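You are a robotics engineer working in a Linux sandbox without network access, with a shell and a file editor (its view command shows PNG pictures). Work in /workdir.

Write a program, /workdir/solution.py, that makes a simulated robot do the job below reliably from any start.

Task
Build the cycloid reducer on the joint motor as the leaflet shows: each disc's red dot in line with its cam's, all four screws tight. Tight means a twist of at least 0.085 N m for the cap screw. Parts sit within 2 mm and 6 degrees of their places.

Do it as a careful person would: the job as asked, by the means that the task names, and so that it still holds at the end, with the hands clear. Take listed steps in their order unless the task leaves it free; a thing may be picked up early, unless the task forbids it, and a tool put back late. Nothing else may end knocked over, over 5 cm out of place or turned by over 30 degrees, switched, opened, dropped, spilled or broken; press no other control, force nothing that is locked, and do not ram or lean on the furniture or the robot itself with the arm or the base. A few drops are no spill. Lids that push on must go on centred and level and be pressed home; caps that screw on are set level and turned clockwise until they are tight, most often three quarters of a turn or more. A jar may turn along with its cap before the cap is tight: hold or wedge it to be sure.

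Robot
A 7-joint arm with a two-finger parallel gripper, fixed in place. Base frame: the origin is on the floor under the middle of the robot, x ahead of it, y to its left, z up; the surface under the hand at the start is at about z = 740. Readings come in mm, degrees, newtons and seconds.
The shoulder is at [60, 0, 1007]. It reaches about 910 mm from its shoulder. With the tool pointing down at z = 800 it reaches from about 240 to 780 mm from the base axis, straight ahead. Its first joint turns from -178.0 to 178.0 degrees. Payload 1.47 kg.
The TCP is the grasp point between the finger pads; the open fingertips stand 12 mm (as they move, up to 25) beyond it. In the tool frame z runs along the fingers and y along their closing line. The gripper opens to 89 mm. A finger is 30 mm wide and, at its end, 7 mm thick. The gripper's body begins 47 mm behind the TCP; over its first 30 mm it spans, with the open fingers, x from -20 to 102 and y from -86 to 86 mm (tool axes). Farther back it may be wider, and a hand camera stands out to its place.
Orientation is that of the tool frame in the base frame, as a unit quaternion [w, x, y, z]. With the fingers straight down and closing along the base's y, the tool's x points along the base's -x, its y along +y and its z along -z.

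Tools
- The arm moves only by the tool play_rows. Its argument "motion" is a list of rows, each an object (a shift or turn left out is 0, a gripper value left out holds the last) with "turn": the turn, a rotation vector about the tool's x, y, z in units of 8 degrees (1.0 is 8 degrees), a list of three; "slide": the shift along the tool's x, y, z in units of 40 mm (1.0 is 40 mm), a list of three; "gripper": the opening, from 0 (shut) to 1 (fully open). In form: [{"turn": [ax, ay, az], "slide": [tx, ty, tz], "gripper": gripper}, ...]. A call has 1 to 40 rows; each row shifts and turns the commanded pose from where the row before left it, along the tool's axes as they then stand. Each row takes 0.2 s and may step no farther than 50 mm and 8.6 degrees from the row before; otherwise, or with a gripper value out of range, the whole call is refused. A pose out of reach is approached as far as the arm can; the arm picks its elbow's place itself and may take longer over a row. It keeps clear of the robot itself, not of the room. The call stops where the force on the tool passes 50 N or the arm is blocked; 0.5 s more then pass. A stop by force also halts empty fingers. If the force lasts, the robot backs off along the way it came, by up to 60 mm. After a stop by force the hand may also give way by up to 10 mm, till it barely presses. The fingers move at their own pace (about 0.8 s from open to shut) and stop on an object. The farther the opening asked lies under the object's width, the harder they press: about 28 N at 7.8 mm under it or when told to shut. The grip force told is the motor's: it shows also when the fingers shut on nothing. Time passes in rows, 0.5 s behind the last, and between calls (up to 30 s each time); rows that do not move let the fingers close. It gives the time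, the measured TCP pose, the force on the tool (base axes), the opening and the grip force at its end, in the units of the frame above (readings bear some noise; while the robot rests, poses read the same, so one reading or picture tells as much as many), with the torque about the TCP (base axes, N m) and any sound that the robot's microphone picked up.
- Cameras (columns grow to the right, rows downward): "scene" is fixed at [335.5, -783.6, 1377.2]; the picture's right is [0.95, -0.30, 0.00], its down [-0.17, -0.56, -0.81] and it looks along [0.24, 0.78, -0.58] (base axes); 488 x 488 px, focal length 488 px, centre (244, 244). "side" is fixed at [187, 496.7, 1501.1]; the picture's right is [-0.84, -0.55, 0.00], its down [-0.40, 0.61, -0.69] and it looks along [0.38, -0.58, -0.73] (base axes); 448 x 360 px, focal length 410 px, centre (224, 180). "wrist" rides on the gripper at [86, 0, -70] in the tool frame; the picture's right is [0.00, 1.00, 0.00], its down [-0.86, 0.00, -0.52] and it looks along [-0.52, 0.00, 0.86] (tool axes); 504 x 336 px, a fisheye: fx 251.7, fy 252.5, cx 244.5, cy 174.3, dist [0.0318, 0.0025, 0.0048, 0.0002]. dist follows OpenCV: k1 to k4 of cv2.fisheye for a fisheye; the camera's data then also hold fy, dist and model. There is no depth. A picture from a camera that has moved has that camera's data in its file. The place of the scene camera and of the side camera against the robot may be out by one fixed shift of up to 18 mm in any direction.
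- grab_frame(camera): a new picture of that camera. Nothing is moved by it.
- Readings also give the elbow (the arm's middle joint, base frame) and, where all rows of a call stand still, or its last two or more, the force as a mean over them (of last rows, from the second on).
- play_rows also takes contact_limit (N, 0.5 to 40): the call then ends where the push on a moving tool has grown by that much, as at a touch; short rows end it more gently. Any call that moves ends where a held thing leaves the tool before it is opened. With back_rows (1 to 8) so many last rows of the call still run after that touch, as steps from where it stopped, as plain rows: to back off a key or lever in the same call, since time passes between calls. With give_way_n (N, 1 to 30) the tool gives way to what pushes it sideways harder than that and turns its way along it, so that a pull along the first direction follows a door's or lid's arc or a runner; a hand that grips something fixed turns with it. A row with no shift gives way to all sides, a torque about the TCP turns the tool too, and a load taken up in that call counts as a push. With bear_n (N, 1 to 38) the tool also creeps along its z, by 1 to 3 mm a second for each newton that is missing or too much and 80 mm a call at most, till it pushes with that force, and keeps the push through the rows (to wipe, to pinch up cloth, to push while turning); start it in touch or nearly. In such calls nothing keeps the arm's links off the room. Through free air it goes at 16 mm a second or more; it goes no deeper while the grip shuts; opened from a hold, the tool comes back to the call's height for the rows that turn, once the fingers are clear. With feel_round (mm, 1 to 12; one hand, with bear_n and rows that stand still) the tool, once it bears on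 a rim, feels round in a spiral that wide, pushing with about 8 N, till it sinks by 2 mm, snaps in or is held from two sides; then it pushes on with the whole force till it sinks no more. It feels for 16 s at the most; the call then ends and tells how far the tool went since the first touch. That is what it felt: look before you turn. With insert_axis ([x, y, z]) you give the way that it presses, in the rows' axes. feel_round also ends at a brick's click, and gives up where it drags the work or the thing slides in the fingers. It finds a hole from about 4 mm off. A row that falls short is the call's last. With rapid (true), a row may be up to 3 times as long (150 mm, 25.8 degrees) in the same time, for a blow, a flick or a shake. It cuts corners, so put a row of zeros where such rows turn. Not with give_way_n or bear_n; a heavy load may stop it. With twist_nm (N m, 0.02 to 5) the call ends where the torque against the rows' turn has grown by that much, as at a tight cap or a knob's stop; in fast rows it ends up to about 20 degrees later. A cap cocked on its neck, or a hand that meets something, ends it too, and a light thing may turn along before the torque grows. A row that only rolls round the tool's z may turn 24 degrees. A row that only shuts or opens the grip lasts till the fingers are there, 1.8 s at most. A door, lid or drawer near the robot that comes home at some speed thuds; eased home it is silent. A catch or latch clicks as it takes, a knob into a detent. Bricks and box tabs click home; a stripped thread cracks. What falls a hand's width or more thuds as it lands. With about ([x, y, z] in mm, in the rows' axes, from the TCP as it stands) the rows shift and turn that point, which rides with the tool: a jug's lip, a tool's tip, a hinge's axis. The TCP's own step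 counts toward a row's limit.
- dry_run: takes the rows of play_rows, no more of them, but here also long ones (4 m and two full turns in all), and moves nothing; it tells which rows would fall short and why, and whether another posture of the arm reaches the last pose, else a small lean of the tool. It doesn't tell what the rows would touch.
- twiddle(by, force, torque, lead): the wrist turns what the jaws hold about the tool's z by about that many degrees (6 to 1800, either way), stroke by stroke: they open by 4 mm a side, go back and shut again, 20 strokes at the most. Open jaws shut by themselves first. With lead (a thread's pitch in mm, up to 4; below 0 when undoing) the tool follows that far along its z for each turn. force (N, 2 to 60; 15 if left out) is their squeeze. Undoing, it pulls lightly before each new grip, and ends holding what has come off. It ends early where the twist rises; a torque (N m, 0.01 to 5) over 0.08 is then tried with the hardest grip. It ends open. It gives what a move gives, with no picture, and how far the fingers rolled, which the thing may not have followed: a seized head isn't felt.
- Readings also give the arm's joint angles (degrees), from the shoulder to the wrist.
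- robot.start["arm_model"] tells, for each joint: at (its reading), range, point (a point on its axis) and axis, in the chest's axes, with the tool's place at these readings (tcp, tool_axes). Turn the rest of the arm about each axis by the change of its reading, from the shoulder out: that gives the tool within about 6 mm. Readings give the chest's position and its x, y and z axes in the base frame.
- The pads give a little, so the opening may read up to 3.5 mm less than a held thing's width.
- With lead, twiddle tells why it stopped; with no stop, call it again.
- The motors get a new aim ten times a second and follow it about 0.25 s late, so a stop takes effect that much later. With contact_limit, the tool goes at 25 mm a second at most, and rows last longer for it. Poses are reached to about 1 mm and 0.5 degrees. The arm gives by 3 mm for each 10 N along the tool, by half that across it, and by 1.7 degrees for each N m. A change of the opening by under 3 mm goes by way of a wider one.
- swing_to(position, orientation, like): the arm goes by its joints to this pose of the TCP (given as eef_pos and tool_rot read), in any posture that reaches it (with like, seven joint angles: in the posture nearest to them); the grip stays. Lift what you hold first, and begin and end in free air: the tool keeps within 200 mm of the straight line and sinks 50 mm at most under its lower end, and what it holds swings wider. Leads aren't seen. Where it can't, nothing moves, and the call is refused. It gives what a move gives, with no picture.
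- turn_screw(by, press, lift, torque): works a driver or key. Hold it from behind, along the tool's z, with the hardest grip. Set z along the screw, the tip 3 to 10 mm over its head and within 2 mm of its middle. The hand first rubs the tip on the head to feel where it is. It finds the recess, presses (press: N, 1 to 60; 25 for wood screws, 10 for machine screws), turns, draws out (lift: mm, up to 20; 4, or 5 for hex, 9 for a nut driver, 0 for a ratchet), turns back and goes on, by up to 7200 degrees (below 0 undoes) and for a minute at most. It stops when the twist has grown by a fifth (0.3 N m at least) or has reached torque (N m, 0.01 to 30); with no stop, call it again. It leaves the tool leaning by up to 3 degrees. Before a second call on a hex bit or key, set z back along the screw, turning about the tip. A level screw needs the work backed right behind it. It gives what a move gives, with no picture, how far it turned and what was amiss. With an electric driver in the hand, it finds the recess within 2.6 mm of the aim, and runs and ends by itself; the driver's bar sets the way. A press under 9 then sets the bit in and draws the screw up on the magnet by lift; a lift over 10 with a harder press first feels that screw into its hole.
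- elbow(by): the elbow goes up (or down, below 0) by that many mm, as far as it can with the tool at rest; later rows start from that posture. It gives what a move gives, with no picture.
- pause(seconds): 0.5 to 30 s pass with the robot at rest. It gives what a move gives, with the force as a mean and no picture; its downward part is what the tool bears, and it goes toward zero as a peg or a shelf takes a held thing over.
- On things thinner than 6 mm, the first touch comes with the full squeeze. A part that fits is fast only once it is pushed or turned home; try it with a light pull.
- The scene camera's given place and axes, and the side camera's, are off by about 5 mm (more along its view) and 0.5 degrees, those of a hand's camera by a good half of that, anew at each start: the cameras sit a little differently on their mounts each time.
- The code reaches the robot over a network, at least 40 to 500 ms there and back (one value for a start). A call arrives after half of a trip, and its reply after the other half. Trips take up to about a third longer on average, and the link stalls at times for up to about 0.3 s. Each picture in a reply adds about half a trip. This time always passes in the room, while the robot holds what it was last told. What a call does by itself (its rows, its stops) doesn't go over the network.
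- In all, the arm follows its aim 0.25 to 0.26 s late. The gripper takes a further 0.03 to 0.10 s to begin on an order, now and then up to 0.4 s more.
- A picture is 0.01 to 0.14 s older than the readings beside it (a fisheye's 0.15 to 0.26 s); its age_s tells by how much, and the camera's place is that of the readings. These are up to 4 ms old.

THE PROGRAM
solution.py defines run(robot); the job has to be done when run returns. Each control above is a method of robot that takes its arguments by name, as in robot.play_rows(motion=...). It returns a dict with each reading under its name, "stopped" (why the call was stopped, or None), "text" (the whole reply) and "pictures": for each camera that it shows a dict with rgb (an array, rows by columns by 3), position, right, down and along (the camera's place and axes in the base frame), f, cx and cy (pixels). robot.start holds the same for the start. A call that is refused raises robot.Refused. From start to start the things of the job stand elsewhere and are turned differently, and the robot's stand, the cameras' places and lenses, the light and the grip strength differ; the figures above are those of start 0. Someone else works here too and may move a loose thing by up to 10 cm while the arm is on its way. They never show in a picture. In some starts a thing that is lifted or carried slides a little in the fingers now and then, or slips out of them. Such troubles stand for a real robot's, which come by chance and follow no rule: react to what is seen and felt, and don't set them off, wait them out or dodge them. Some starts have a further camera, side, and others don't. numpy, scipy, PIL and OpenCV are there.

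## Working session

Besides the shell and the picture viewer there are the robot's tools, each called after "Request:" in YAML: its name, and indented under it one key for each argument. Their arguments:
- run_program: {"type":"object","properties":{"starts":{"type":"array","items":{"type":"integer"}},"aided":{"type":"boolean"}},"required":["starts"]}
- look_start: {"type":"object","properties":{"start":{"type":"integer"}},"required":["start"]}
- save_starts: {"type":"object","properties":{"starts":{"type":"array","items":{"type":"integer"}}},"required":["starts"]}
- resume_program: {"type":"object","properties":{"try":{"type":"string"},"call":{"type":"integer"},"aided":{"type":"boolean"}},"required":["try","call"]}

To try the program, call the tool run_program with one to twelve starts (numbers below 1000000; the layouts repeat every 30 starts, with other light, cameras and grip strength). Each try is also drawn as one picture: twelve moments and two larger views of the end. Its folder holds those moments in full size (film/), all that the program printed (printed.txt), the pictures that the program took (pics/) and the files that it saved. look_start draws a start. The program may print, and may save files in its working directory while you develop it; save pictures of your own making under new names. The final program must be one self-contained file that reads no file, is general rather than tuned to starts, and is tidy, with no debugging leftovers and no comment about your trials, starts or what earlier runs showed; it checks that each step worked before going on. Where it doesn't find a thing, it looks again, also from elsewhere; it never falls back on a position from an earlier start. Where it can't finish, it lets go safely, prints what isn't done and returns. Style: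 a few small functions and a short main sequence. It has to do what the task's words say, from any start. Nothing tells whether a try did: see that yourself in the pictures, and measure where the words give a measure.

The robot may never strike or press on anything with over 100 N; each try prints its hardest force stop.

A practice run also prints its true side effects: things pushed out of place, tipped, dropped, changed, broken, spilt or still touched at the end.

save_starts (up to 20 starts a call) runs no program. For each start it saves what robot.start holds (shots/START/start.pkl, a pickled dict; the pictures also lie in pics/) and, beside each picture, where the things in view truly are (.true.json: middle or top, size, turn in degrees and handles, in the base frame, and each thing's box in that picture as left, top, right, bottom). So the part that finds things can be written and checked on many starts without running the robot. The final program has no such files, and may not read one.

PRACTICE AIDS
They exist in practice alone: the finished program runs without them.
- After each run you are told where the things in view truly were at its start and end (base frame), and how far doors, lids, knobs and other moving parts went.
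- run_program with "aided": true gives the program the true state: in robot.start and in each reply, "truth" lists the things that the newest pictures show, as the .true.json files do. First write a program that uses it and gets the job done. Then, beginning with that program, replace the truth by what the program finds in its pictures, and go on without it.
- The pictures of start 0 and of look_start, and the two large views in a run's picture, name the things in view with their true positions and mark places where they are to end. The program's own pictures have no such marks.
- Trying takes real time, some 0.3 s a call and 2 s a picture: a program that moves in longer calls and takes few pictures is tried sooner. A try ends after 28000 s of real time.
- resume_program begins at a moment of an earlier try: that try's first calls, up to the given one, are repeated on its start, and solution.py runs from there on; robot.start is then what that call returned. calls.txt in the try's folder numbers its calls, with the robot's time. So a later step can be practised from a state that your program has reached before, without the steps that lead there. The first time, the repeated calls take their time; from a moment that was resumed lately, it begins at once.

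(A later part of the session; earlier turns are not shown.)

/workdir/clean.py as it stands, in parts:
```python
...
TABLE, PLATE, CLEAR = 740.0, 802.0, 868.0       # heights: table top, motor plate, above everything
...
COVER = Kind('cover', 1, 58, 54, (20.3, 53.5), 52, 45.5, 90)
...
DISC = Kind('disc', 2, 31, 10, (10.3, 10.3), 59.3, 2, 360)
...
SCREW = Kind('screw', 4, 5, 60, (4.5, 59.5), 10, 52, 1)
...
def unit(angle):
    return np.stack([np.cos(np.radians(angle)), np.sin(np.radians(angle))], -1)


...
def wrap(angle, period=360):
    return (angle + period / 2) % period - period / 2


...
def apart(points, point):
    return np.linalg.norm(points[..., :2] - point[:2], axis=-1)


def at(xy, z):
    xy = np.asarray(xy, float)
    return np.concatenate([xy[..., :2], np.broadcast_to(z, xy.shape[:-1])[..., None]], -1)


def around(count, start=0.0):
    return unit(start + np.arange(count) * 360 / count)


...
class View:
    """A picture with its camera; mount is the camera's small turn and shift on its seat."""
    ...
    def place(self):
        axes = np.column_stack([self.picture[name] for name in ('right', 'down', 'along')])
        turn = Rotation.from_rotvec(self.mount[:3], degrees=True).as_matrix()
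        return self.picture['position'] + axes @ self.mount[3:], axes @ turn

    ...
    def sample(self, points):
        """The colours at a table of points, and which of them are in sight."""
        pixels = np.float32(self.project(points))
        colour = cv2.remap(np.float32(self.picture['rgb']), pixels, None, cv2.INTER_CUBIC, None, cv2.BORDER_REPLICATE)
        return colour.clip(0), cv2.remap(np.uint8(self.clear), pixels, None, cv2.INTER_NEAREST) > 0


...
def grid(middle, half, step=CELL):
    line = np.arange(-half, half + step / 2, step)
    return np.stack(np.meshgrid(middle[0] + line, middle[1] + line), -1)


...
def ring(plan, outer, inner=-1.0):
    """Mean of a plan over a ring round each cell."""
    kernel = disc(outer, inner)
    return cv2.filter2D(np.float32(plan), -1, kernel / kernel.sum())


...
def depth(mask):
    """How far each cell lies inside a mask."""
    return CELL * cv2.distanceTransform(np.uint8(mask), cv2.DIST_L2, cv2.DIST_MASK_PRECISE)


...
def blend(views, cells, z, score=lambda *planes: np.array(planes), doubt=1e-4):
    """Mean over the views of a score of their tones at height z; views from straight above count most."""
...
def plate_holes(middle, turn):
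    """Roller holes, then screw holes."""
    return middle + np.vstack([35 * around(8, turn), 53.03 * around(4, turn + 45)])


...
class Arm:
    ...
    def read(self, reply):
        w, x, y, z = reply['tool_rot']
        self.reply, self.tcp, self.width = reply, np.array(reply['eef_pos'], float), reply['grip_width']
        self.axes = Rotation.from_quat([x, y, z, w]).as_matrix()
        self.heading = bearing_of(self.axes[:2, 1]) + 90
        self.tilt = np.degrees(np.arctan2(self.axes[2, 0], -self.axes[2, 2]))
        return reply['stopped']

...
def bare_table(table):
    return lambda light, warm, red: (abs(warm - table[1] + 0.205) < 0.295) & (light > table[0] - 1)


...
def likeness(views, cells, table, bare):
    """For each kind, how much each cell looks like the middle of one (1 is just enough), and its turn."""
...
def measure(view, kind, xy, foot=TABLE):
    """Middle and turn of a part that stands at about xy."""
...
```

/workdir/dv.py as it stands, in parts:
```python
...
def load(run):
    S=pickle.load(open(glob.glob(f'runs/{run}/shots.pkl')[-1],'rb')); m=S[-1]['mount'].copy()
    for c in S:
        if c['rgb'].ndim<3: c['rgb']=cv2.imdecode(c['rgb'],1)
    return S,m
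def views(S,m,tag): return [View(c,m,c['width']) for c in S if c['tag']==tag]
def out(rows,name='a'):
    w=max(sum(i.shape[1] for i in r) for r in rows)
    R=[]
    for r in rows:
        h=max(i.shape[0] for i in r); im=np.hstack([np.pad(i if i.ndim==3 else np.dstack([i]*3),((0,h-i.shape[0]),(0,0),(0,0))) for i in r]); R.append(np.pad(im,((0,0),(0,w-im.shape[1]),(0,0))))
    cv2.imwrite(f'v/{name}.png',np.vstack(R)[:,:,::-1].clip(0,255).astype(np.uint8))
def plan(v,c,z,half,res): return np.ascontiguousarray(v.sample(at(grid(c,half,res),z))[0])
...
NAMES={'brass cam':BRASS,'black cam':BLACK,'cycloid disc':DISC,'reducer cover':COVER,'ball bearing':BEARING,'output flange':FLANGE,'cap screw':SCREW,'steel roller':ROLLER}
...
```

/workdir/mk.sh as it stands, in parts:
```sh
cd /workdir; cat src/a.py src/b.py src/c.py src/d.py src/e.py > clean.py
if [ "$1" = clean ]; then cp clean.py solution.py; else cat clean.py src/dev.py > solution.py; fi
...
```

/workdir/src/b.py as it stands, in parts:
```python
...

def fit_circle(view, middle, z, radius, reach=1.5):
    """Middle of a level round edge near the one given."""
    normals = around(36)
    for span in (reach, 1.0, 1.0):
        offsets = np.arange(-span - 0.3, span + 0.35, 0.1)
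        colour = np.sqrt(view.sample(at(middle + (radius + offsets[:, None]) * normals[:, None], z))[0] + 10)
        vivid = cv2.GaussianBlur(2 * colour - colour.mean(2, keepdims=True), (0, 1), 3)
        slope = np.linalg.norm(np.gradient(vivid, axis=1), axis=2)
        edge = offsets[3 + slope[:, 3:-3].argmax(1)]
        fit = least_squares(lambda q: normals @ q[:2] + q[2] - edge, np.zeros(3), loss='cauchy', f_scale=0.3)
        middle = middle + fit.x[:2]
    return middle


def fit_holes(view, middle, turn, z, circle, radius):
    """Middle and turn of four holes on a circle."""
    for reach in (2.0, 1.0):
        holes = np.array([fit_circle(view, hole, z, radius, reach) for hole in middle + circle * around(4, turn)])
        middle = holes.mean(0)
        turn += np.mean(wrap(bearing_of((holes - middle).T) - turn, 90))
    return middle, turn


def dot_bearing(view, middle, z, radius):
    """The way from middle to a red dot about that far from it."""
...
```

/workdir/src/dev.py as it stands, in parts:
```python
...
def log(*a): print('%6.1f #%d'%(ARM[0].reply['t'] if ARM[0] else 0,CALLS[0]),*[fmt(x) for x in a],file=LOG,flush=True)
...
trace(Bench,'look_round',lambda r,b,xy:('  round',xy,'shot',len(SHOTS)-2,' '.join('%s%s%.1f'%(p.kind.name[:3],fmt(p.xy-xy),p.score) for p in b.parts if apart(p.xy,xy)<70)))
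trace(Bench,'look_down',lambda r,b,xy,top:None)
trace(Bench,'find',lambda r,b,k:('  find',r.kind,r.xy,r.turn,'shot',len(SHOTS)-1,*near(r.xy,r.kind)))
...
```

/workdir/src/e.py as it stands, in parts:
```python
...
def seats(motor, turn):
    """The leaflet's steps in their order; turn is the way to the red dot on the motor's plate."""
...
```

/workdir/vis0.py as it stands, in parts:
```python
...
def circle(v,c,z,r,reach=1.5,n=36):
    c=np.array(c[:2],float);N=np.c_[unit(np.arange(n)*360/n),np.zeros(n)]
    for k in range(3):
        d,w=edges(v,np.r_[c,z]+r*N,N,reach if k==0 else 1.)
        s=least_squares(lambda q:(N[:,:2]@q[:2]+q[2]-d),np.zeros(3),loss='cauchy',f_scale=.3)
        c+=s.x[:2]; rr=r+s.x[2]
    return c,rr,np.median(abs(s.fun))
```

```bash
cd /workdir && cat > t12.py <<'E'
from dv import *
R=[]
for run,shots in (('019_start113',[35]),('019_start100',[32,95]),('019_start98',None)):
    S,m=load(run)
    if shots is None: shots=[i for i,c in enumerate(S) if c['tag']=='look_down'][-2:]
    for i in shots:
        c=S[i]; v=View(c,m,c['width']); eye=v.place()[0]
        t=min([t for t in c['truth'] if 'disc' in t['name']],key=lambda t:apart(np.array(t['centre']),eye))
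        im=plan(v,np.array(t['centre'][:2],float),750,40,0.25)[::-1].copy()
        cv2.putText(im,f"{run[-3:]} {t['yaw']} {t['tilt']}",(5,15),0,.5,(255,255,0),1); R.append(im)
out([R])
E
python3 t12.py; grep -E "find|pose|held|!" runs/019_start98/log.txt | sed -n 4,30p | cut -c1-160
```

```text
 120.2 #70   pose [521.7 -204.8 770.2] rel 4 t 15 risk 0.00
 144.3 #85   find brass_cam [518.9 -203.4] 139.9 shot 31 true [0.1 0.4 745.0] 141.0 0 (740.0 750.0)
 144.3 #85   pose [518.9 -203.4 767.0] rel 4 t 0 risk 0.00
 156.6 #93   held (brass_cam [0.0 -0.0 27.1] 159.9 0) w 20.0 [1.0 27.0 -25.0 121.0 19.0 36.0 -18.0]
 199.2 #117   find disc [797.9 248.0] 181.1 shot 35 true [1.1 1.0 745.0] -179.0 0 (740.0 750.0)
 199.2 #117   pose [793.7 245.9 767.3] rel 8 t 25 risk 0.00
 214.3 #128   held (disc [-6.3 -0.0 26.9] -205.8 25) w 59.8 [16.0 61.0 3.0 67.0 4.0 28.0 -13.0]
 214.3 #128   pose [516.2 315.0 767.0] rel 5 t 25 risk 0.00
 217.1 #130     play_rows {} [546.9 311.6 897.5] F [-1.2 2.1 -0.1] w 0.2  stopped in row 7: the held thing left the tool; the commanded pose is now the measured
 221.0 #132 ! set_down Mishap('the disc slipped out of the fingers')
 295.3 #177   find disc [646.0 173.1] -28.0 shot 57 true [-0.0 0.9 745.0] -28.0 0 (740.0 750.0)
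 295.3 #177   pose [646.0 173.1 762.9] rel -6 t 0 risk 0.00
 311.1 #187   held (disc [-0.2 1.1 23.4] -39.2 0) w 59.3 [14.0 42.0 3.0 91.0 -3.0 47.0 8.0]
 379.4 #234   find black_cam [710.2 29.6] -156.3 shot 63 true [0.8 0.4 745.0] 24.0 0 (740.0 750.0)
 379.4 #234   pose [710.2 29.6 767.0] rel 1 t 0 risk 0.00
 394.4 #244   held (black_cam [0.0 0.0 26.1] -160.1 0) w 20.0 [2.0 49.0 0.0 78.0 -1.0 53.0 -1.0]
 430.8 #266   find disc [725.0 318.4] 152.3 shot 67 true [1.0 0.6 745.0] 152.0 180 (740.0 750.0)
 430.8 #266   pose [736.9 323.6 766.1] rel -2 t 15 risk 0.00
 447.2 #277 ! pick Mishap('the grip missed the disc')
 527.6 #322   find disc [721.4 316.5] 152.5 shot 88 true [1.6 0.5 745.0] 153.0 180 (740.0 750.0)
 527.6 #322   pose [733.2 321.7 766.1] rel -2 t 15 risk 0.00
 542.5 #330 ! pick Mishap('the grip missed the disc')
 618.8 #375   find disc [717.4 314.1] 152.6 shot 109 true [1.6 -0.1 745.0] 152.0 180 (740.0 750.0)
 618.8 #375   pose [729.3 319.4 766.1] rel -1 t 15 risk 0.00
 635.3 #386 ! pick Mishap('the grip missed the disc')
 715.5 #431   find disc [713.9 311.2] 152.0 shot 130 true [1.1 -0.2 745.0] 152.0 180 (740.0 750.0)
 715.5 #431   pose [725.8 316.4 766.1] rel -2 t 15 risk 0.00
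```

View /workdir/v/a.png

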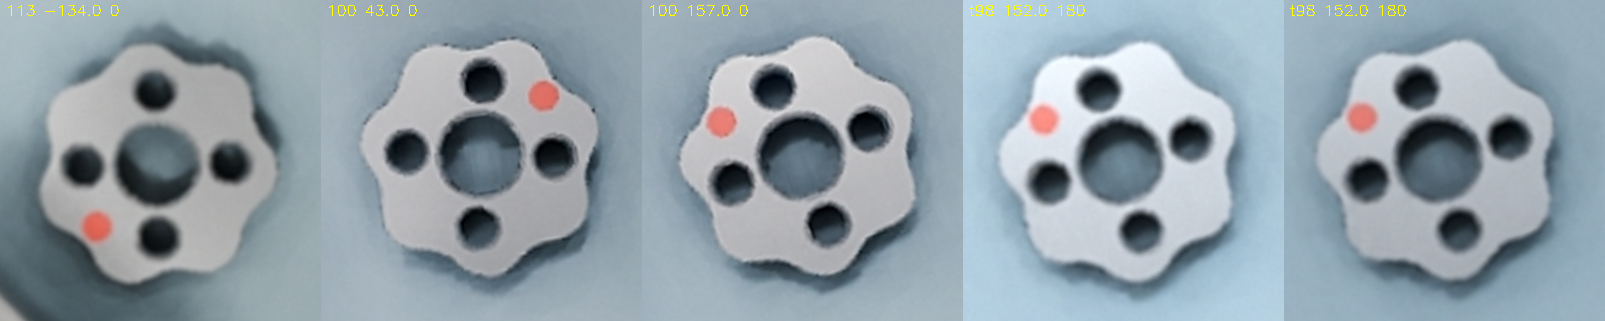

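```bash
cd /workdir && cat > t12.py <<'E'
from dv import *
R=[]
for run,shots in (('019_start93',[32,37,40]),('019_start96',[34,36])):
    S,m=load(run)
    for i in shots:
        c=S[i]; v=View(c,m,c['width']); eye=v.place()[0]
        t=min([t for t in c['truth'] if 'cam' in t['name']],key=lambda t:apart(np.array(t['centre']),eye))
        im=plan(v,np.array(t['centre'][:2],float),812,16,0.1)[::-1].copy()
        cv2.putText(im,f"{run[-3:]} {t['yaw']} {t['tilt']}",(5,15),0,.5,(255,255,0),1); R.append(im)
R2=[]
for run,shots in (('019_start94',[81,82]),('019_start105',[74,75,78])):
    S,m=load(run)
    R2+=[S[i]['rgb'] for i in shots]
out([R,R2[:3],R2[3:]])
E
python3 t12.py
```

```text
(no output)
```

View /workdir/v/a.png

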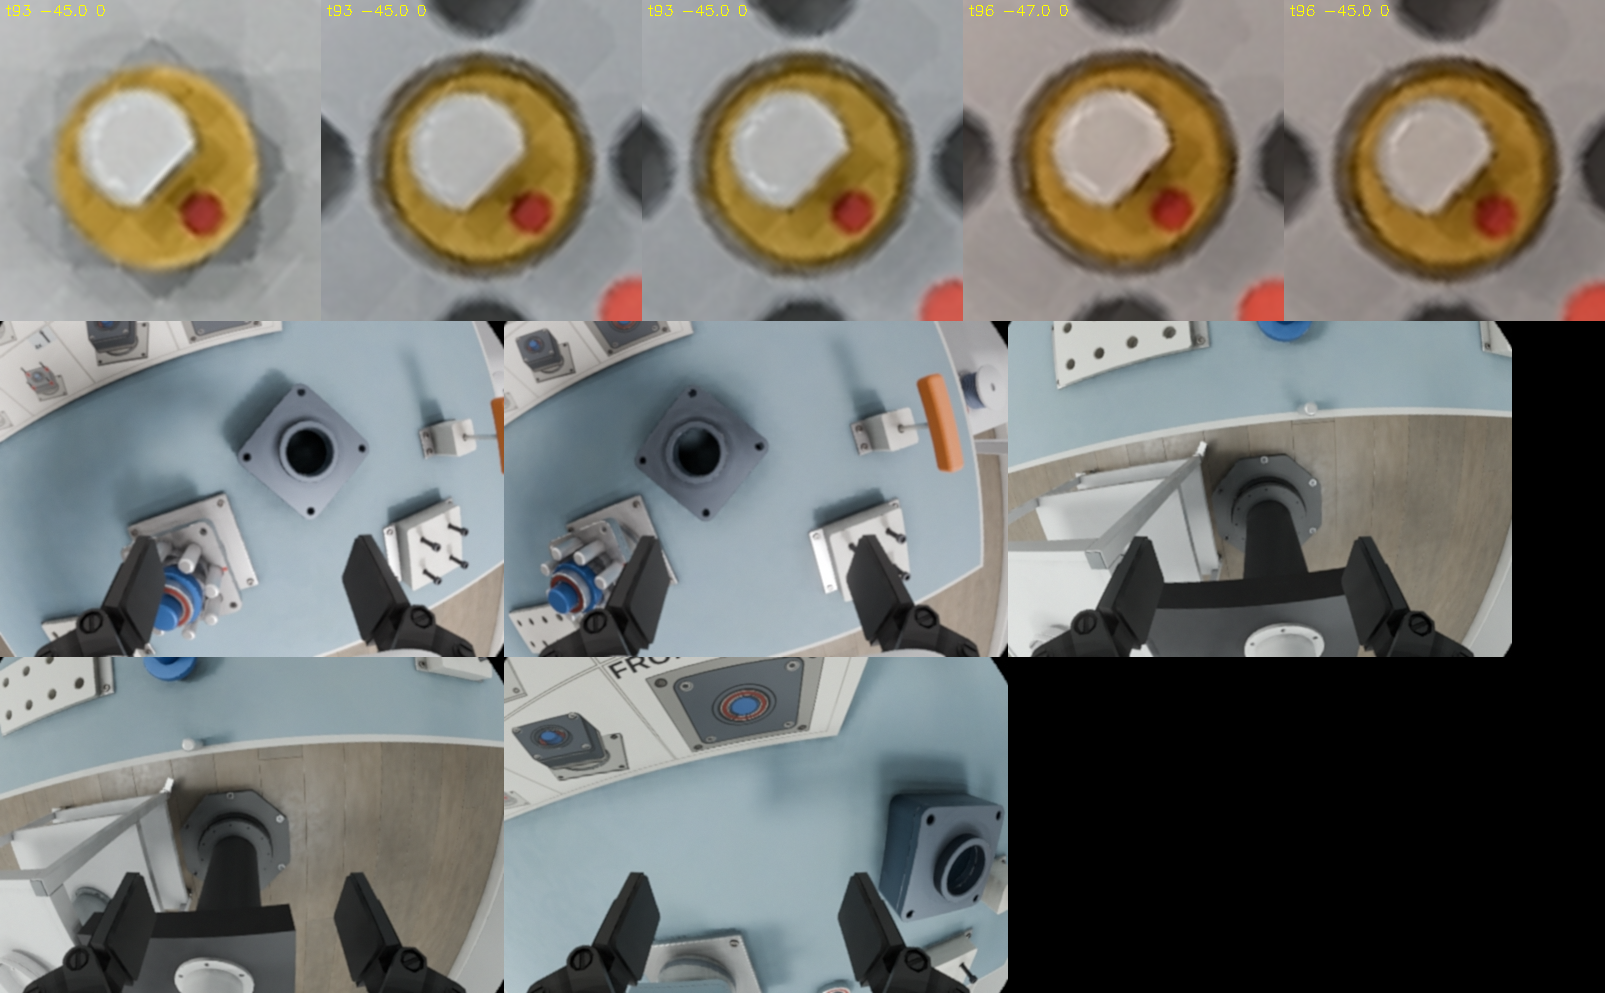

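```bash
cd /workdir && cat > t12.py <<'E'
from dv import *
S,m=load('019_start94'); M=np.array([607.,-70]); V=views(S,m,'sweep')[:18]
table=np.median(blend(V,grid(M,150,5),TABLE).reshape(3,-1),1); print(table)
W=[View(c,m,c['width']) for c in S[81:83]]; xy=np.array([677.2,-213.8]); cells=grid(xy,150)
bare=blend(W,cells,TABLE+4,bare_table(table),0.1); sight=depth(blend(W,cells,TABLE+30,lambda *_:1.0,0.1)>0.4)
ways,sc=likeness(W,cells,table,bare)
print(sc[COVER][98:103,98:103],sight[100,100],ring(bare,73,61)[100,100])
out([[bare*255,sight*2,sc[COVER]*100]])
E
python3 t12.py; grep -B12 -A6 "! pick" runs/019_start113/log.txt | tail -34 | cut -c1-200;  grep -n -A60 "FIT cover" runs/019_start91/log.txt | cut -c1-220
```

```text
[ 5.01 -0.17 -0.05]
[[2.22 2.29 2.32 2.29 2.22]
 [2.31 2.39 2.42 2.4  2.31]
 [2.35 2.44 2.48 2.45 2.36]
 [2.34 2.43 2.47 2.44 2.35]
 [2.28 2.36 2.4  2.37 2.29]] 131.88063 0.9286335
 379.5 #270 sweep 53.0
 379.5 #270 chart cov[548 311]2.3 fla[150 397]1.8 bea[285 587]2.2 bla[386 652]1.9 dis[422 500]2.4 dis[215 646]2.1 rol[455 328]1.8 rol[96 667]1.8 rol[281 680]1.8 rol[408 610]1.8 rol[522 539]1.8 rol[251
 407.7 #274   round [421.9 500.3] shot 96 dis[0.0 0.0]2.4
 413.5 #277   find disc [422.4 501.5] -133.1 shot 98 true [0.6 0.5 745.0] -133.0 0 (740.0 750.0)
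 413.5 #277   pose [420.1 517.1 762.9] rel 43 t 0 risk 0.78
 418.9 #281     free [420.8 519.6 774.3] F [-0.2 -0.4 -0.4]
 422.6 #284     free [420.9 517.3 763.5] F [-1.0 0.0 0.3]
 426.6 #286 ! pick Mishap('the grip missed the disc')
 431.8 #288   unwind [53.0 -15.0 0.0 122.0 0.0 73.0 0.0]
 463.2 #324 sweep 53.0
 463.2 #324 chart cov[548 310]2.1 fla[150 397]1.8 bea[285 587]2.2 bla[389 650]1.9 dis[423 497]2.4 dis[215 646]2.1 rol[455 329]1.8 rol[96 668]1.8 rol[521 539]1.8 rol[281 680]1.8 rol[408 610]1.8 rol[249
 489.2 #328   round [423.4 497.3] shot 117 dis[0.0 0.0]2.4
 494.7 #331   find disc [423.6 497.0] -132.6 shot 119 true [1.4 0.0 745.0] -133.0 0 (740.0 750.0)
 494.7 #331   pose [423.6 497.0 762.9] rel -19 t 0 risk 1.21
--
1002.2 #710     free [82.4 456.3 813.7] F [0.6 -0.5 0.2]
1007.3 #715     free [82.6 458.1 799.0] F [0.0 0.1 -0.5]
1009.9 #716   held (roller [-0.5 0.0 59.0] -90.1 0) w 11.5 [42.0 20.0 45.0 130.0 -23.0 38.0 14.0]
1015.0 #719     free [373.5 379.7 885.9] F [0.1 0.5 0.0]
1018.9 #722     touch [373.1 380.7 850.9] F [0.3 -0.7 0.4]
1023.5 #722   sink True [0.2 0.4 -0.1] rel -51
1026.4 #724 FIT roller
1031.7 #729   round [150.4 396.8] shot 167 fla[-1.5 -1.5]1.9 dis[43.5 36.0]1.2
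1034.9 #732   find flange [149.6 396.1] 0.0 shot 169 true [0.4 -0.1 767.0] -6.0 0 (740.0 795.0)
1034.9 #732   pose [149.6 396.1 802.9] rel 3 t 0 risk 0.00
1038.3 #736     free [151.0 395.9 823.3] F [0.1 0.4 0.3]
1043.5 #741     touch [149.8 396.8 819.6] F [-0.5 -0.3 0.6]
1044.9 #741 ! pick Mishap('the fingers did not get down beside the flange')
1048.0 #743   unwind [51.0 -15.0 2.0 122.0 0.0 73.0 -0.0]
1079.2 #779 sweep 53.0
1079.2 #779 chart cov[548 310]2.1 fla[132 422]1.8 bea[285 587]2.3 scr[507 191]1.6 scr[507 130]1.5 scr[476 161]1.5 scr[537 161]1.5
1101.8 #783   round [132.4 422.3] shot 188 fla[0.0 -1.5]1.7 dis[64.5 10.5]1.1
1105.0 #786   find flange [131.7 421.5] 0.0 shot 190 true [0.3 -0.5 767.0] -8.0 0 (740.0 795.0)
1105.0 #786   pose [131.7 421.5 802.9] rel -0 t 0 risk 0.00
259:1237.1 #803 FIT cover
260-1240.8 #807   round [472.2 156.4] shot 173 scr[30.0 -30.0]1.7 scr[0.0 0.0]1.7 scr[0.0 -61.5]1.6 scr[-30.0 -31.5]1.4
261-1244.2 #810   find screw [472.0 155.8] 0.0 shot 175 true [31.0 -30.8 772.0] -45.0 0 (744.0 800.0)
262-1244.2 #810   pose [472.0 155.8 816.9] rel -1 t 0 risk 0.00
263-1247.9 #814     free [471.5 156.8 829.7] F [0.4 -1.0 0.1]
264-1252.7 #818     free [470.9 155.4 816.6] F [-0.1 0.9 0.3]
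265-1255.5 #819   held (screw [1.1 0.0 76.5] -20.0 0) w 9.5 [65.0 12.0 -44.0 134.0 14.0 38.0 -9.0]
266-1260.4 #822     free [391.8 377.7 921.4] F [0.1 -0.5 0.2]
267-1265.7 #827     touch [391.0 379.0 872.9] F [-0.7 0.6 0.5]
268-1271.7 #827   sink True [-0.2 0.7 -1.6] rel 75
269-1271.7 #828     twiddle {'by': 1800, 'force': 20, 'torque': 0.12, 'lead': 0.3} [390.5 379.9 870.3] F [0.8 0.1 0.7] w 15.7 1137.0 
270-1342.5 #829     twiddle {'by': 1800, 'force': 20, 'torque': 0.12, 'lead': 0.3} [390.6 379.5 870.4] F [0.3 0.0 -0.2] w 15.9 900.0 
271-1409.2 #830     twiddle {'by': 1800, 'force': 20, 'torque': 0.12, 'lead': 0.3} [390.3 379.3 871.5] F [-0.4 0.0 -0.9] w 14.9 42.0 the twist at the wrist rose to the torque asked for
272-1432.2 #833     touch [390.5 379.4 875.3] F [0.1 -0.3 -0.3]
273-1436.2 #834 FIT screw
274-1440.3 #838   round [502.2 126.4] shot 176 scr[1.5 -1.5]1.7 scr[-30.0 -31.5]1.5 scr[-61.5 -1.5]1.3
275-1443.8 #841   find screw [502.8 124.8] 0.0 shot 178 true [0.2 0.2 772.0] -45.0 0 (744.0 800.0)
276-1443.8 #841   pose [502.8 124.8 816.9] rel 4 t 0 risk 0.00
277-1447.9 #845     free [503.3 124.8 830.2] F [0.3 -1.1 -0.4]
278-1453.8 #850     free [501.9 125.5 816.6] F [0.3 0.9 -0.1]
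279-1456.7 #851   held (screw [0.5 0.0 76.7] -20.1 0) w 9.8 [12.0 12.0 4.0 130.0 -2.0 38.0 -3.0]
280-1461.9 #854     free [284.9 379.3 922.7] F [-0.6 -0.3 0.2]
281-1467.4 #859     touch [285.0 378.7 917.2] F [0.1 -0.2 1.2]
282-1469.2 #860     play_rows {'bear_n': 9, 'give_way_n': 1.5} [286.4 380.3 917.3] F [-0.1 0.0 9.5] w 9.8  
283-1471.1 #861     play_rows {'bear_n': 10, 'feel_round': 3} [286.2 382.3 912.7] F [1.1 -0.3 7.6] w 9.8  
284-1488.0 #862     touch [286.4 383.3 912.3] F [0.2 0.6 0.6]
285-1489.4 #863     play_rows {'bear_n': 9, 'give_way_n': 1.5} [286.5 383.2 892.7] F [0.3 -0.5 -0.1] w 9.8  
286-1491.3 #864     free [286.3 383.3 870.2] F [0.6 0.1 -0.4]
287-1494.4 #864   sink False [1.4 4.4 -4.5] rel 75
288-1499.1 #868     free [285.0 378.8 921.0] F [-0.8 0.1 -0.2]
289-1504.5 #873     touch [285.1 379.6 912.9] F [0.4 -0.1 0.6]
290-1506.8 #874     play_rows {'bear_n': 9, 'give_way_n': 1.5} [285.7 380.4 912.5] F [-1.0 -1.6 10.2] w 9.8  
291-1508.7 #875     play_rows {'bear_n': 10, 'feel_round': 3} [288.6 380.6 907.7] F [-0.2 0.4 7.6] w 9.8  
292-1525.6 #876     touch [288.7 379.2 907.4] F [0.4 0.0 0.4]
293-1526.9 #877     play_rows {'bear_n': 9, 'give_way_n': 1.5} [289.1 380.0 907.2] F [-0.1 -0.4 10.3] w 9.8  
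294-1528.8 #878     play_rows {'bear_n': 10, 'feel_round': 3} [287.7 382.3 902.6] F [-1.2 -0.4 8.3] w 9.8  
295-1545.7 #879     touch [287.9 383.5 902.3] F [-0.1 -0.7 0.4]
296-1547.1 #880     play_rows {'bear_n': 9, 'give_way_n': 1.5} [288.2 383.6 888.7] F [-0.2 0.5 0.1] w 9.8  
297-1549.0 #881     touch [287.3 383.2 870.2] F [-0.6 -1.2 -0.1]
298-1552.1 #881   sink False [2.4 4.3 -4.5] rel 75
299-1555.0 #882   pose [265.0 517.5 816.7] rel -8 t 0 risk 0.00
300-1560.3 #886     free [264.2 517.8 826.7] F [-0.6 0.1 -1.3]
301-1563.4 #887     free [265.5 517.0 808.4] F [-0.2 -0.1 -0.2]
302-1569.3 #889   set down [265.2 517.9]
303-1572.2 #891   unwind [48.0 -15.0 2.0 122.0 0.0 73.0 -0.0]
304-1608.9 #927 sweep 49.5
305-1608.9 #927 chart lyi[513 512]1.4 scr[472 93]1.7 scr[441 125]1.5 scr[385 -6]1.1 scr[385 -25]1.0 scr[387 -15]1.0
306-1630.6 #931   round [472.2 93.4] shot 197 scr[0.0 1.5]1.6 scr[-31.5 31.5]1.6
307-1633.8 #934   find screw [472.0 93.8] 0.0 shot 199 true [-232.0 406.2 744.0] -37.0 87 (736.0 751.0)
308-1633.8 #934   pose [472.0 93.8 816.9] rel -3 t 0 risk 0.00
309-1638.1 #938     free [473.1 93.9 829.8] F [0.9 -0.2 -0.3]
310-1643.9 #943     free [472.2 94.0 816.6] F [0.1 -0.7 -0.8]
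311-1646.7 #944   held (screw [0.4 0.0 76.8] -10.0 0) w 9.5 [37.0 6.0 -24.0 138.0 5.0 37.0 -1.0]
312-1652.2 #947     free [284.7 377.4 922.6] F [-1.0 0.2 -0.5]
313-1657.5 #952     touch [284.8 379.8 917.8] F [0.0 -0.9 0.8]
314-1659.2 #953     play_rows {'bear_n': 10, 'feel_round': 3} [283.6 381.8 913.2] F [-0.3 -1.3 10.4] w 9.5  
315-1676.5 #954     touch [284.6 384.0 912.8] F [-0.6 -0.2 0.6]
316-1678.0 #955     play_rows {'bear_n': 9, 'give_way_n': 1.5} [284.7 383.8 898.7] F [0.5 -0.1 0.0] w 9.5  
317-1679.9 #956     free [284.8 383.5 870.1] F [-0.2 0.6 -0.1]
318-1683.6 #956   sink False [-0.0 4.6 -4.7] rel 73
319-1688.5 #960     free [284.7 379.2 921.2] F [-0.1 -0.5 -0.6]
```

```bash
cd /workdir && sed -n '245,258p;319,345p' runs/019_start91/log.txt | cut -c1-200; grep calib runs/019_start91/log.txt; ls runs/019_start91/film; cat > t12.py <<'E'
from dv import *
S,m=load('019_start91'); M=np.array([337.6,379.6])
V=views(S,m,'sweep'); R=[]
for grp in (V[-72:-54],V[-18:]):
    grp=sorted(grp,key=lambda v:apart(v.place()[0],M))[:2]
    for v in grp:
        im=plan(v,M,845.5,80,0.4)
        for h in plate_holes(M,315)[8:]: cv2.circle(im,tuple(np.int32((h-M+80)/.4)),3,(255,0,0),-1)
        R.append(im[::-1])
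out([R])
E
python3 t12.py
```

```text
1191.1 #771   held (bearing [0.5 0.0 27.2] -50.1 0) w 39.9 [70.0 44.0 -20.0 90.0 18.0 49.0 -7.0]
1194.0 #774     free [338.7 379.0 889.6] F [-0.8 0.2 -0.4]
1198.7 #779     touch [337.6 379.2 862.3] F [0.2 -0.1 -0.2]
1202.7 #779   sink True [0.3 0.4 0.6] rel 0
1205.1 #781 FIT bearing
1209.5 #786   round [532.2 310.9] shot 170 cov[0.0 0.0]2.5
1212.9 #789   find cover [532.8 311.3] -43.5 shot 172 true [0.2 0.7 767.0] -44.0 0 (740.0 794.0)
1212.9 #789   pose [532.8 311.3 807.7] rel 3 t 0 risk 0.00
1217.1 #793     free [533.0 311.8 821.7] F [0.8 0.8 0.4]
1220.3 #795     free [533.0 311.9 808.1] F [0.3 0.2 -0.2]
1223.5 #796   held (cover [-0.7 0.0 68.2] -79.9 0) w 51.9 [59.0 33.0 -29.0 104.0 21.0 48.0 -17.0]
1226.7 #799     free [338.5 379.6 909.5] F [0.2 0.0 -5.0]
1229.5 #801     touch [338.4 380.0 870.5] F [-1.5 -1.8 -1.2]
1234.7 #801   sink True [0.2 0.4 0.3] rel -19
1688.5 #960     free [284.7 379.2 921.2] F [-0.1 -0.5 -0.6]
1693.2 #964     touch [285.3 379.1 912.8] F [0.7 -0.1 0.7]
1695.5 #965     play_rows {'bear_n': 9, 'give_way_n': 1.5} [285.9 380.5 912.4] F [-0.9 -1.4 8.8] w 9.5  
1697.4 #966     play_rows {'bear_n': 10, 'feel_round': 3} [285.0 378.5 908.7] F [3.1 0.7 6.9] w 9.5  
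1714.3 #967     touch [284.1 378.4 908.5] F [-0.2 0.1 0.5]
1715.7 #968     play_rows {'bear_n': 9, 'give_way_n': 1.5} [284.5 378.7 908.3] F [1.1 0.4 7.1] w 9.5  
1717.6 #969     play_rows {'bear_n': 10, 'feel_round': 3} [282.2 379.5 903.9] F [-1.0 -0.2 8.9] w 9.5  
1734.5 #970     touch [283.0 381.1 903.7] F [0.0 -0.6 -0.2]
1736.0 #971     play_rows {'bear_n': 9, 'give_way_n': 1.5} [283.5 382.9 903.4] F [-0.8 -0.4 8.9] w 9.5  
1737.9 #972     play_rows {'bear_n': 10, 'feel_round': 3} [285.5 381.5 899.3] F [-0.9 1.1 6.4] w 9.5  
1754.8 #973     touch [284.7 380.7 899.6] F [0.3 -0.4 0.6]
1756.0 #974     play_rows {'bear_n': 9, 'give_way_n': 1.5} [285.4 381.1 899.2] F [-0.6 0.0 10.3] w 9.3  
1758.0 #975     play_rows {'bear_n': 10, 'feel_round': 3} [283.9 380.1 894.7] F [0.6 1.6 6.8] w 8.8  
1774.8 #976     touch [283.4 381.6 894.5] F [-0.9 -0.8 -0.2]
1776.2 #977     play_rows {'bear_n': 9, 'give_way_n': 1.5} [283.8 384.0 893.6] F [-1.1 0.8 8.5] w 8.8  
1778.1 #978     play_rows {'bear_n': 10, 'feel_round': 3} [283.9 385.6 869.8] F [-0.7 -0.4 1.2] w 8.8  stopped in row 3: it sank and bears again, or is held from two sides; the commanded pose i
1792.1 #978   sink False [-0.9 6.7 -5.0] rel 74
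1795.0 #979   pose [269.5 513.1 816.8] rel -8 t 0 risk 0.00
1800.2 #983     free [270.7 513.4 826.7] F [0.0 0.4 -0.7]
1803.3 #984     free [270.6 513.0 808.7] F [0.3 -0.6 -0.4]
1809.0 #986   set down [269.7 513.4]
1812.5 #988   unwind [51.0 -15.0 -1.0 122.0 -0.0 73.0 0.0]
1850.2 #1024 sweep 49.5
1850.2 #1024 chart lyi[511 515]1.3 rol[523 489]1.3 scr[441 125]1.6 scr[399 32]1.1 scr[396 18]1.1
1875.9 #1028   round [440.7 124.9] shot 218 scr[0.0 0.0]1.6
1879.2 #1031   find screw [440.8 124.9] 0.0 shot 220 true [-200.8 375.1 744.0] -37.0 87 (736.0 751.0)
1879.2 #1031   pose [440.8 124.9 816.9] rel 2 t 0 risk 0.00
  69.1 #54 calib 337.58 379.22 314.98 0.171 (0.0 -0.2 0.1 2.2 1.9 6.4)
00_0s.png
01_53s.png
02_131s.png
03_205s.png
04_347s.png
05_556s.png
06_767s.png
07_965s.png
08_1177s.png
09_1507s.png
10_1874s.png
11_2250s.png
```

View /workdir/v/a.png

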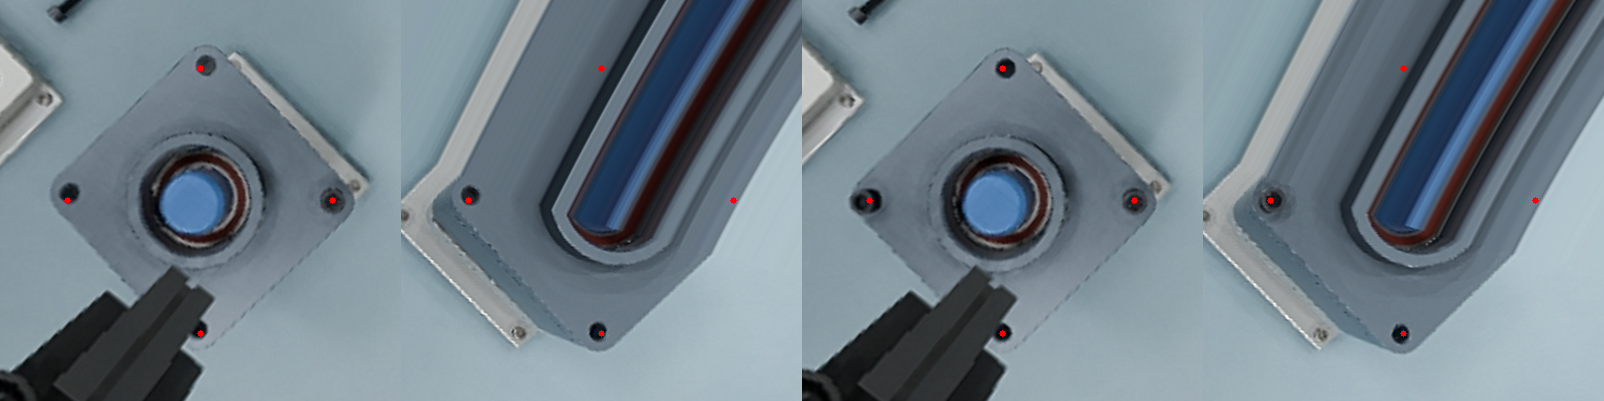

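```bash
cd /workdir && cat > t12.py <<'E'
from dv import *
S,m=load('019_start92'); M=np.array([407,330.])
idx=[i for i,c in enumerate(S) if c['tag']=='look_round'][-2:]
C=[c for c in S if c['tag']=='find_motor']
V=views(S,m,'sweep')[:18]; cells=grid(M+[0,0],330,1.0)
def mosaic(V,cells,z):
    tot=0;w=1e-6
    for v in V:
        eye=v.place()[0]; c,seen=v.sample(at(cells,z)); sh=seen*np.exp(-12*((cells-eye[:2])**2).sum(2)/(eye[2]-z)**2); tot=tot+c*sh[...,None]; w=w+sh
    return (tot/w[...,None])[::-1]
out([[cv2.resize(S[i]['rgb'],None,fx=1.5,fy=1.5) for i in idx],[mosaic(V,cells,748),plan(View(C[0],m,89),M,748,110,1/3)[::-1]]])
E
python3 t12.py; grep -A40 "SLIP roller" runs/019_start92/log.txt | tail -n +60 | head; grep -E "lying|! |chart" runs/019_start92/log.txt | tail -22 | cut -c1-200
```

```text
1230.7 #630 ! pick Mishap('the fingers did not get down beside the lying roller')
1289.7 #668 chart cov[505 74]2.2 fla[571 275]1.9 bea[352 202]2.2 rol[754 -127]1.0 rol[452 -128]1.0 scr[344 77]1.4
1385.8 #714 chart cov[505 74]2.2 fla[571 275]1.9 bea[352 202]2.3 rol[358 -145]1.1 rol[344 -145]1.0 scr[344 77]1.6 scr[344 34]1.5 scr[301 77]1.5 scr[301 32]1.1
1473.9 #756 chart cov[505 76]2.2 fla[571 277]1.9 bea[352 202]2.2 lyi[643 146]1.0 scr[344 35]1.5 scr[344 77]1.5 scr[301 77]1.1 scr[736 -217]1.0
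1501.1 #760   find lying_roller [644.5 152.1] 75.0 shot 202 true [-212.5 152.9 814.0] -34.0 0 (792.0 836.0)
1508.8 #763 ! pick Mishap('the fingers did not get down beside the lying roller')
1567.6 #801 chart cov[505 74]2.2 fla[571 275]2.0 bea[352 202]2.2 scr[344 76]1.4 scr[745 -130]1.0
1645.5 #839 chart cov[505 74]2.2 fla[571 275]1.9 bea[352 202]2.3 rol[614 -131]1.1 rol[331 -145]1.0 rol[358 -145]1.0 rol[344 -145]1.0 scr[344 77]1.6 scr[344 34]1.4 scr[302 77]1.3 scr[301 32]1.1
1738.3 #885 chart cov[505 74]2.2 fla[571 277]1.9 bea[352 202]2.2 lyi[644 140]1.0 scr[344 77]1.5 scr[344 34]1.5 scr[301 77]1.1 scr[736 -214]1.1
1785.0 #901 ! pick Mishap('the fingers did not get down beside the roller')
1843.4 #939 chart cov[505 74]2.2 fla[571 275]2.0 bea[352 202]2.2 lyi[650 157]1.1 rol[752 -128]1.1 rol[739 -128]1.0 scr[344 77]1.5
1871.5 #943   find lying_roller [650.5 144.6] 90.0 shot 283 true [-218.5 160.4 814.0] -34.0 0 (792.0 836.0)
1880.5 #946 ! pick Mishap('the fingers did not get down beside the lying roller')
1939.7 #984 chart cov[505 74]2.2 fla[571 275]1.9 bea[352 202]2.3 rol[355 -145]1.1 rol[340 -145]1.0 scr[344 77]1.6 scr[344 34]1.4 scr[301 77]1.4 scr[301 34]1.1 scr[707 -263]1.0
2024.7 #1026 chart cov[505 74]2.2 fla[571 277]1.9 bea[352 202]2.2 lyi[653 145]1.1 scr[344 34]1.5 scr[344 77]1.5 scr[301 77]1.1
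2066.1 #1039 ! pick Mishap('the fingers did not get down beside the roller')
2125.3 #1077 chart cov[505 76]2.2 fla[571 275]2.0 bea[352 202]2.2 rol[755 -127]1.1 rol[745 -127]1.0 scr[344 77]1.4 scr[755 -179]1.0
2211.7 #1119 chart cov[505 74]2.2 fla[571 275]1.9 bea[352 202]2.3 rol[343 -145]1.1 rol[358 -145]1.1 scr[344 77]1.6 scr[301 77]1.5 scr[344 35]1.4 scr[302 32]1.0
2296.2 #1161 chart cov[505 74]2.2 fla[571 277]1.9 bea[352 202]2.2 lyi[655 143]1.1 scr[344 77]1.5 scr[344 34]1.5 scr[736 -221]1.1 scr[301 77]1.0 scr[356 20]1.0
2320.5 #1165   find lying_roller [653.5 147.6] 90.0 shot 384 true [-221.5 157.4 814.0] -34.0 0 (792.0 836.0)
2328.9 #1168 ! pick Mishap('the fingers did not get down beside the lying roller')
2328.9 #1168 ! fit Stuck('the roller could not be fitted')
```

View /workdir/v/a.png

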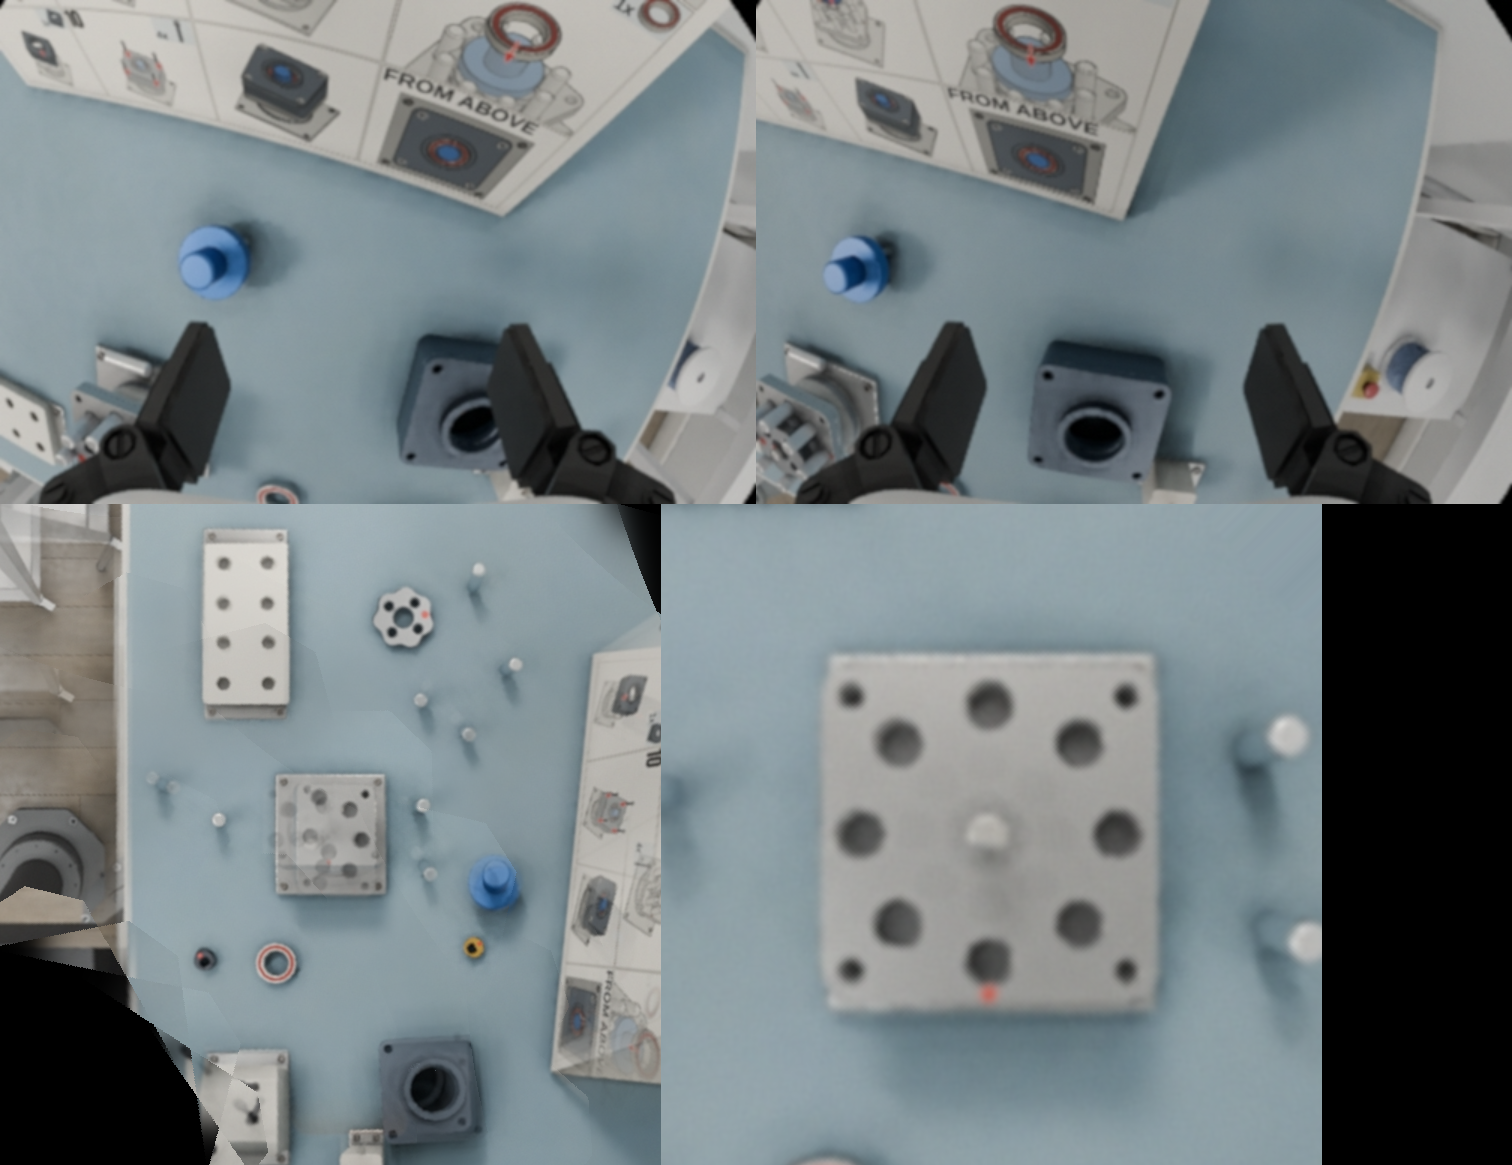

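```bash
cd /workdir && python3 - <<'E'
p='src/b.py'; s=open(p).read()
a=s.index('def fit_circle('); b=s.index('def fit_holes(')
s=s[:a]+'''def edge_offsets(view, middle, z, radius, span):
    """In 36 directions, how far outside a level circle the sharpest edge lies."""
    offsets = np.arange(-span - 0.3, span + 0.35, 0.1)
    colour = np.sqrt(view.sample(at(middle + (radius + offsets[:, None]) * around(36)[:, None], z))[0] + 10)
    vivid = cv2.GaussianBlur(2 * colour - colour.mean(2, keepdims=True), (0, 1), 3)
    return offsets[3 + np.linalg.norm(np.gradient(vivid, axis=1), axis=2)[:, 3:-3].argmax(1)]


def fit_circle(view, middle, z, radius, reach=1.5):
    """Middle of a level round edge near the one given."""
    for span in (reach, 1.0, 1.0):
        edge = edge_offsets(view, middle, z, radius, span)
        fit = least_squares(lambda q: around(36) @ q[:2] + q[2] - edge, np.zeros(3), loss='cauchy', f_scale=0.3)
        middle = middle + fit.x[:2]
    return middle


def roundness(view, middle, z, radius):
    """The share of a level circle along which there is an edge."""
    edge = edge_offsets(view, middle, z, radius, 3.0)
    return max(np.mean(abs(edge - offset) < 0.45) for offset in np.arange(-1, 1.1, 0.25))


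'''+s[b:]
open(p,'w').write(s)
E
cat > t13.py <<'E'
from dv import *
import re,collections
rng=np.random.default_rng(0); P=collections.defaultdict(list); N=collections.defaultdict(list); CAM=[]
KN={k.name.replace(' ','_'):k for k in NAMES.values()}
for run in sorted(glob.glob('runs/019*')+glob.glob('runs/013*')):
    S=pickle.load(open(run+'/shots.pkl','rb')); m=S[-1]['mount']
    L=open(run+'/log.txt').read().split('\n'); c=[l for l in L if ' calib ' in l][-1].split(); M=np.array(c[3:5],float); turn=float(c[5])
    def view(i):
        c=dict(S[i]); c['rgb']=cv2.imdecode(c['rgb'],1); return View(c,m,c['width'])
    seen=set()
    for l in L:
        g=re.search(r'find (\w+) \[(\S+) (\S+)\] \S+ shot (\d+) true \[(\S+) (\S+)',l)
        if g and g[1] in KN:
            k=KN[g[1]]; xy=np.array([g[2],g[3]],float); v=view(int(g[4])); q=roundness(v,xy,TABLE+k.rim[1],k.rim[0])
            ok=np.hypot(float(g[5]),float(g[6]))<3 or k is SCREW
            (P if ok else N)[k.name+('' if ok else ' FALSE')].append(q)
            for j in range(2):
                p=xy+unit(rng.uniform(0,360))*rng.uniform(12,60); p=fit_circle(v,p,TABLE+k.rim[1],k.rim[0],2); N[k.name].append(roundness(v,p,TABLE+k.rim[1],k.rim[0]))
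        g=re.search(r'seated .* shot (\d+) true',l)
        if g and g[1] not in seen:
            seen.add(g[1]); T=[t for t in S[int(g[1])]['truth'] if apart(np.array(t['centre']),M)<5]
            top=max(t['centre'][2] for t in T); T=[t for t in T if t['centre'][2]>top-3]
            if len(T)==2:
                seat=seats(M,turn)[1 if top<812 else 3]; v=view(int(g[1])); xy,_=measure(v,DISC,seat.xy,seat.foot); cam=[t for t in T if 'cam' in t['name']][0]
                z=seat.foot+10; CAM.append([wrap(dot_bearing(v,p,z,6.4)-cam['yaw'],180) for p in (xy,seat.xy,(xy+seat.xy)/2,fit_circle(v,seat.xy,z,10))])
for k in P: print('pos',k,len(P[k]),np.sort(P[k])[:8])
for k in N: print('neg',k,len(N[k]),np.sort(N[k])[::-1][:8])
print(np.std(CAM,0),np.abs(CAM).max(0),len(CAM))
E
python3 t13.py
```

```text
pos brass cam 22 [0.75 0.75 0.75 0.75 0.78 0.78 0.81 0.81]
pos disc 46 [0.5  0.5  0.53 0.56 0.61 0.61 0.61 0.64]
pos black cam 19 [0.5  0.67 0.75 0.81 0.81 0.83 0.83 0.86]
pos roller 93 [0.44 0.61 0.67 0.67 0.69 0.69 0.72 0.72]
pos flange 9 [0.97 0.97 1.   1.   1.   1.   1.   1.  ]
pos bearing 9 [0.53 0.67 0.72 0.78 0.78 0.81 0.81 0.83]
pos cover 7 [0.   0.03 0.06 0.11 0.14 0.17 0.47]
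pos screw 24 [0.89 0.92 0.92 0.94 0.94 0.94 0.94 0.94]
neg brass cam 44 [0.44 0.33 0.33 0.31 0.31 0.28 0.28 0.28]
neg disc 92 [0.56 0.47 0.44 0.44 0.39 0.39 0.39 0.36]
neg black cam 38 [0.42 0.42 0.33 0.33 0.33 0.33 0.31 0.31]
neg roller 194 [0.67 0.5  0.5  0.47 0.42 0.42 0.39 0.39]
neg flange 18 [0.31 0.31 0.28 0.28 0.25 0.25 0.25 0.25]
neg bearing 18 [0.31 0.31 0.31 0.28 0.25 0.25 0.25 0.22]
neg cover 14 [0.31 0.28 0.28 0.25 0.22 0.22 0.22 0.22]
neg screw 48 [0.67 0.53 0.5  0.44 0.44 0.42 0.39 0.36]
neg roller FALSE 4 [0.25 0.19 0.19 0.08]
[1.37 2.08 0.96 2.92] [3.36 4.59 2.19 8.55] 37
```

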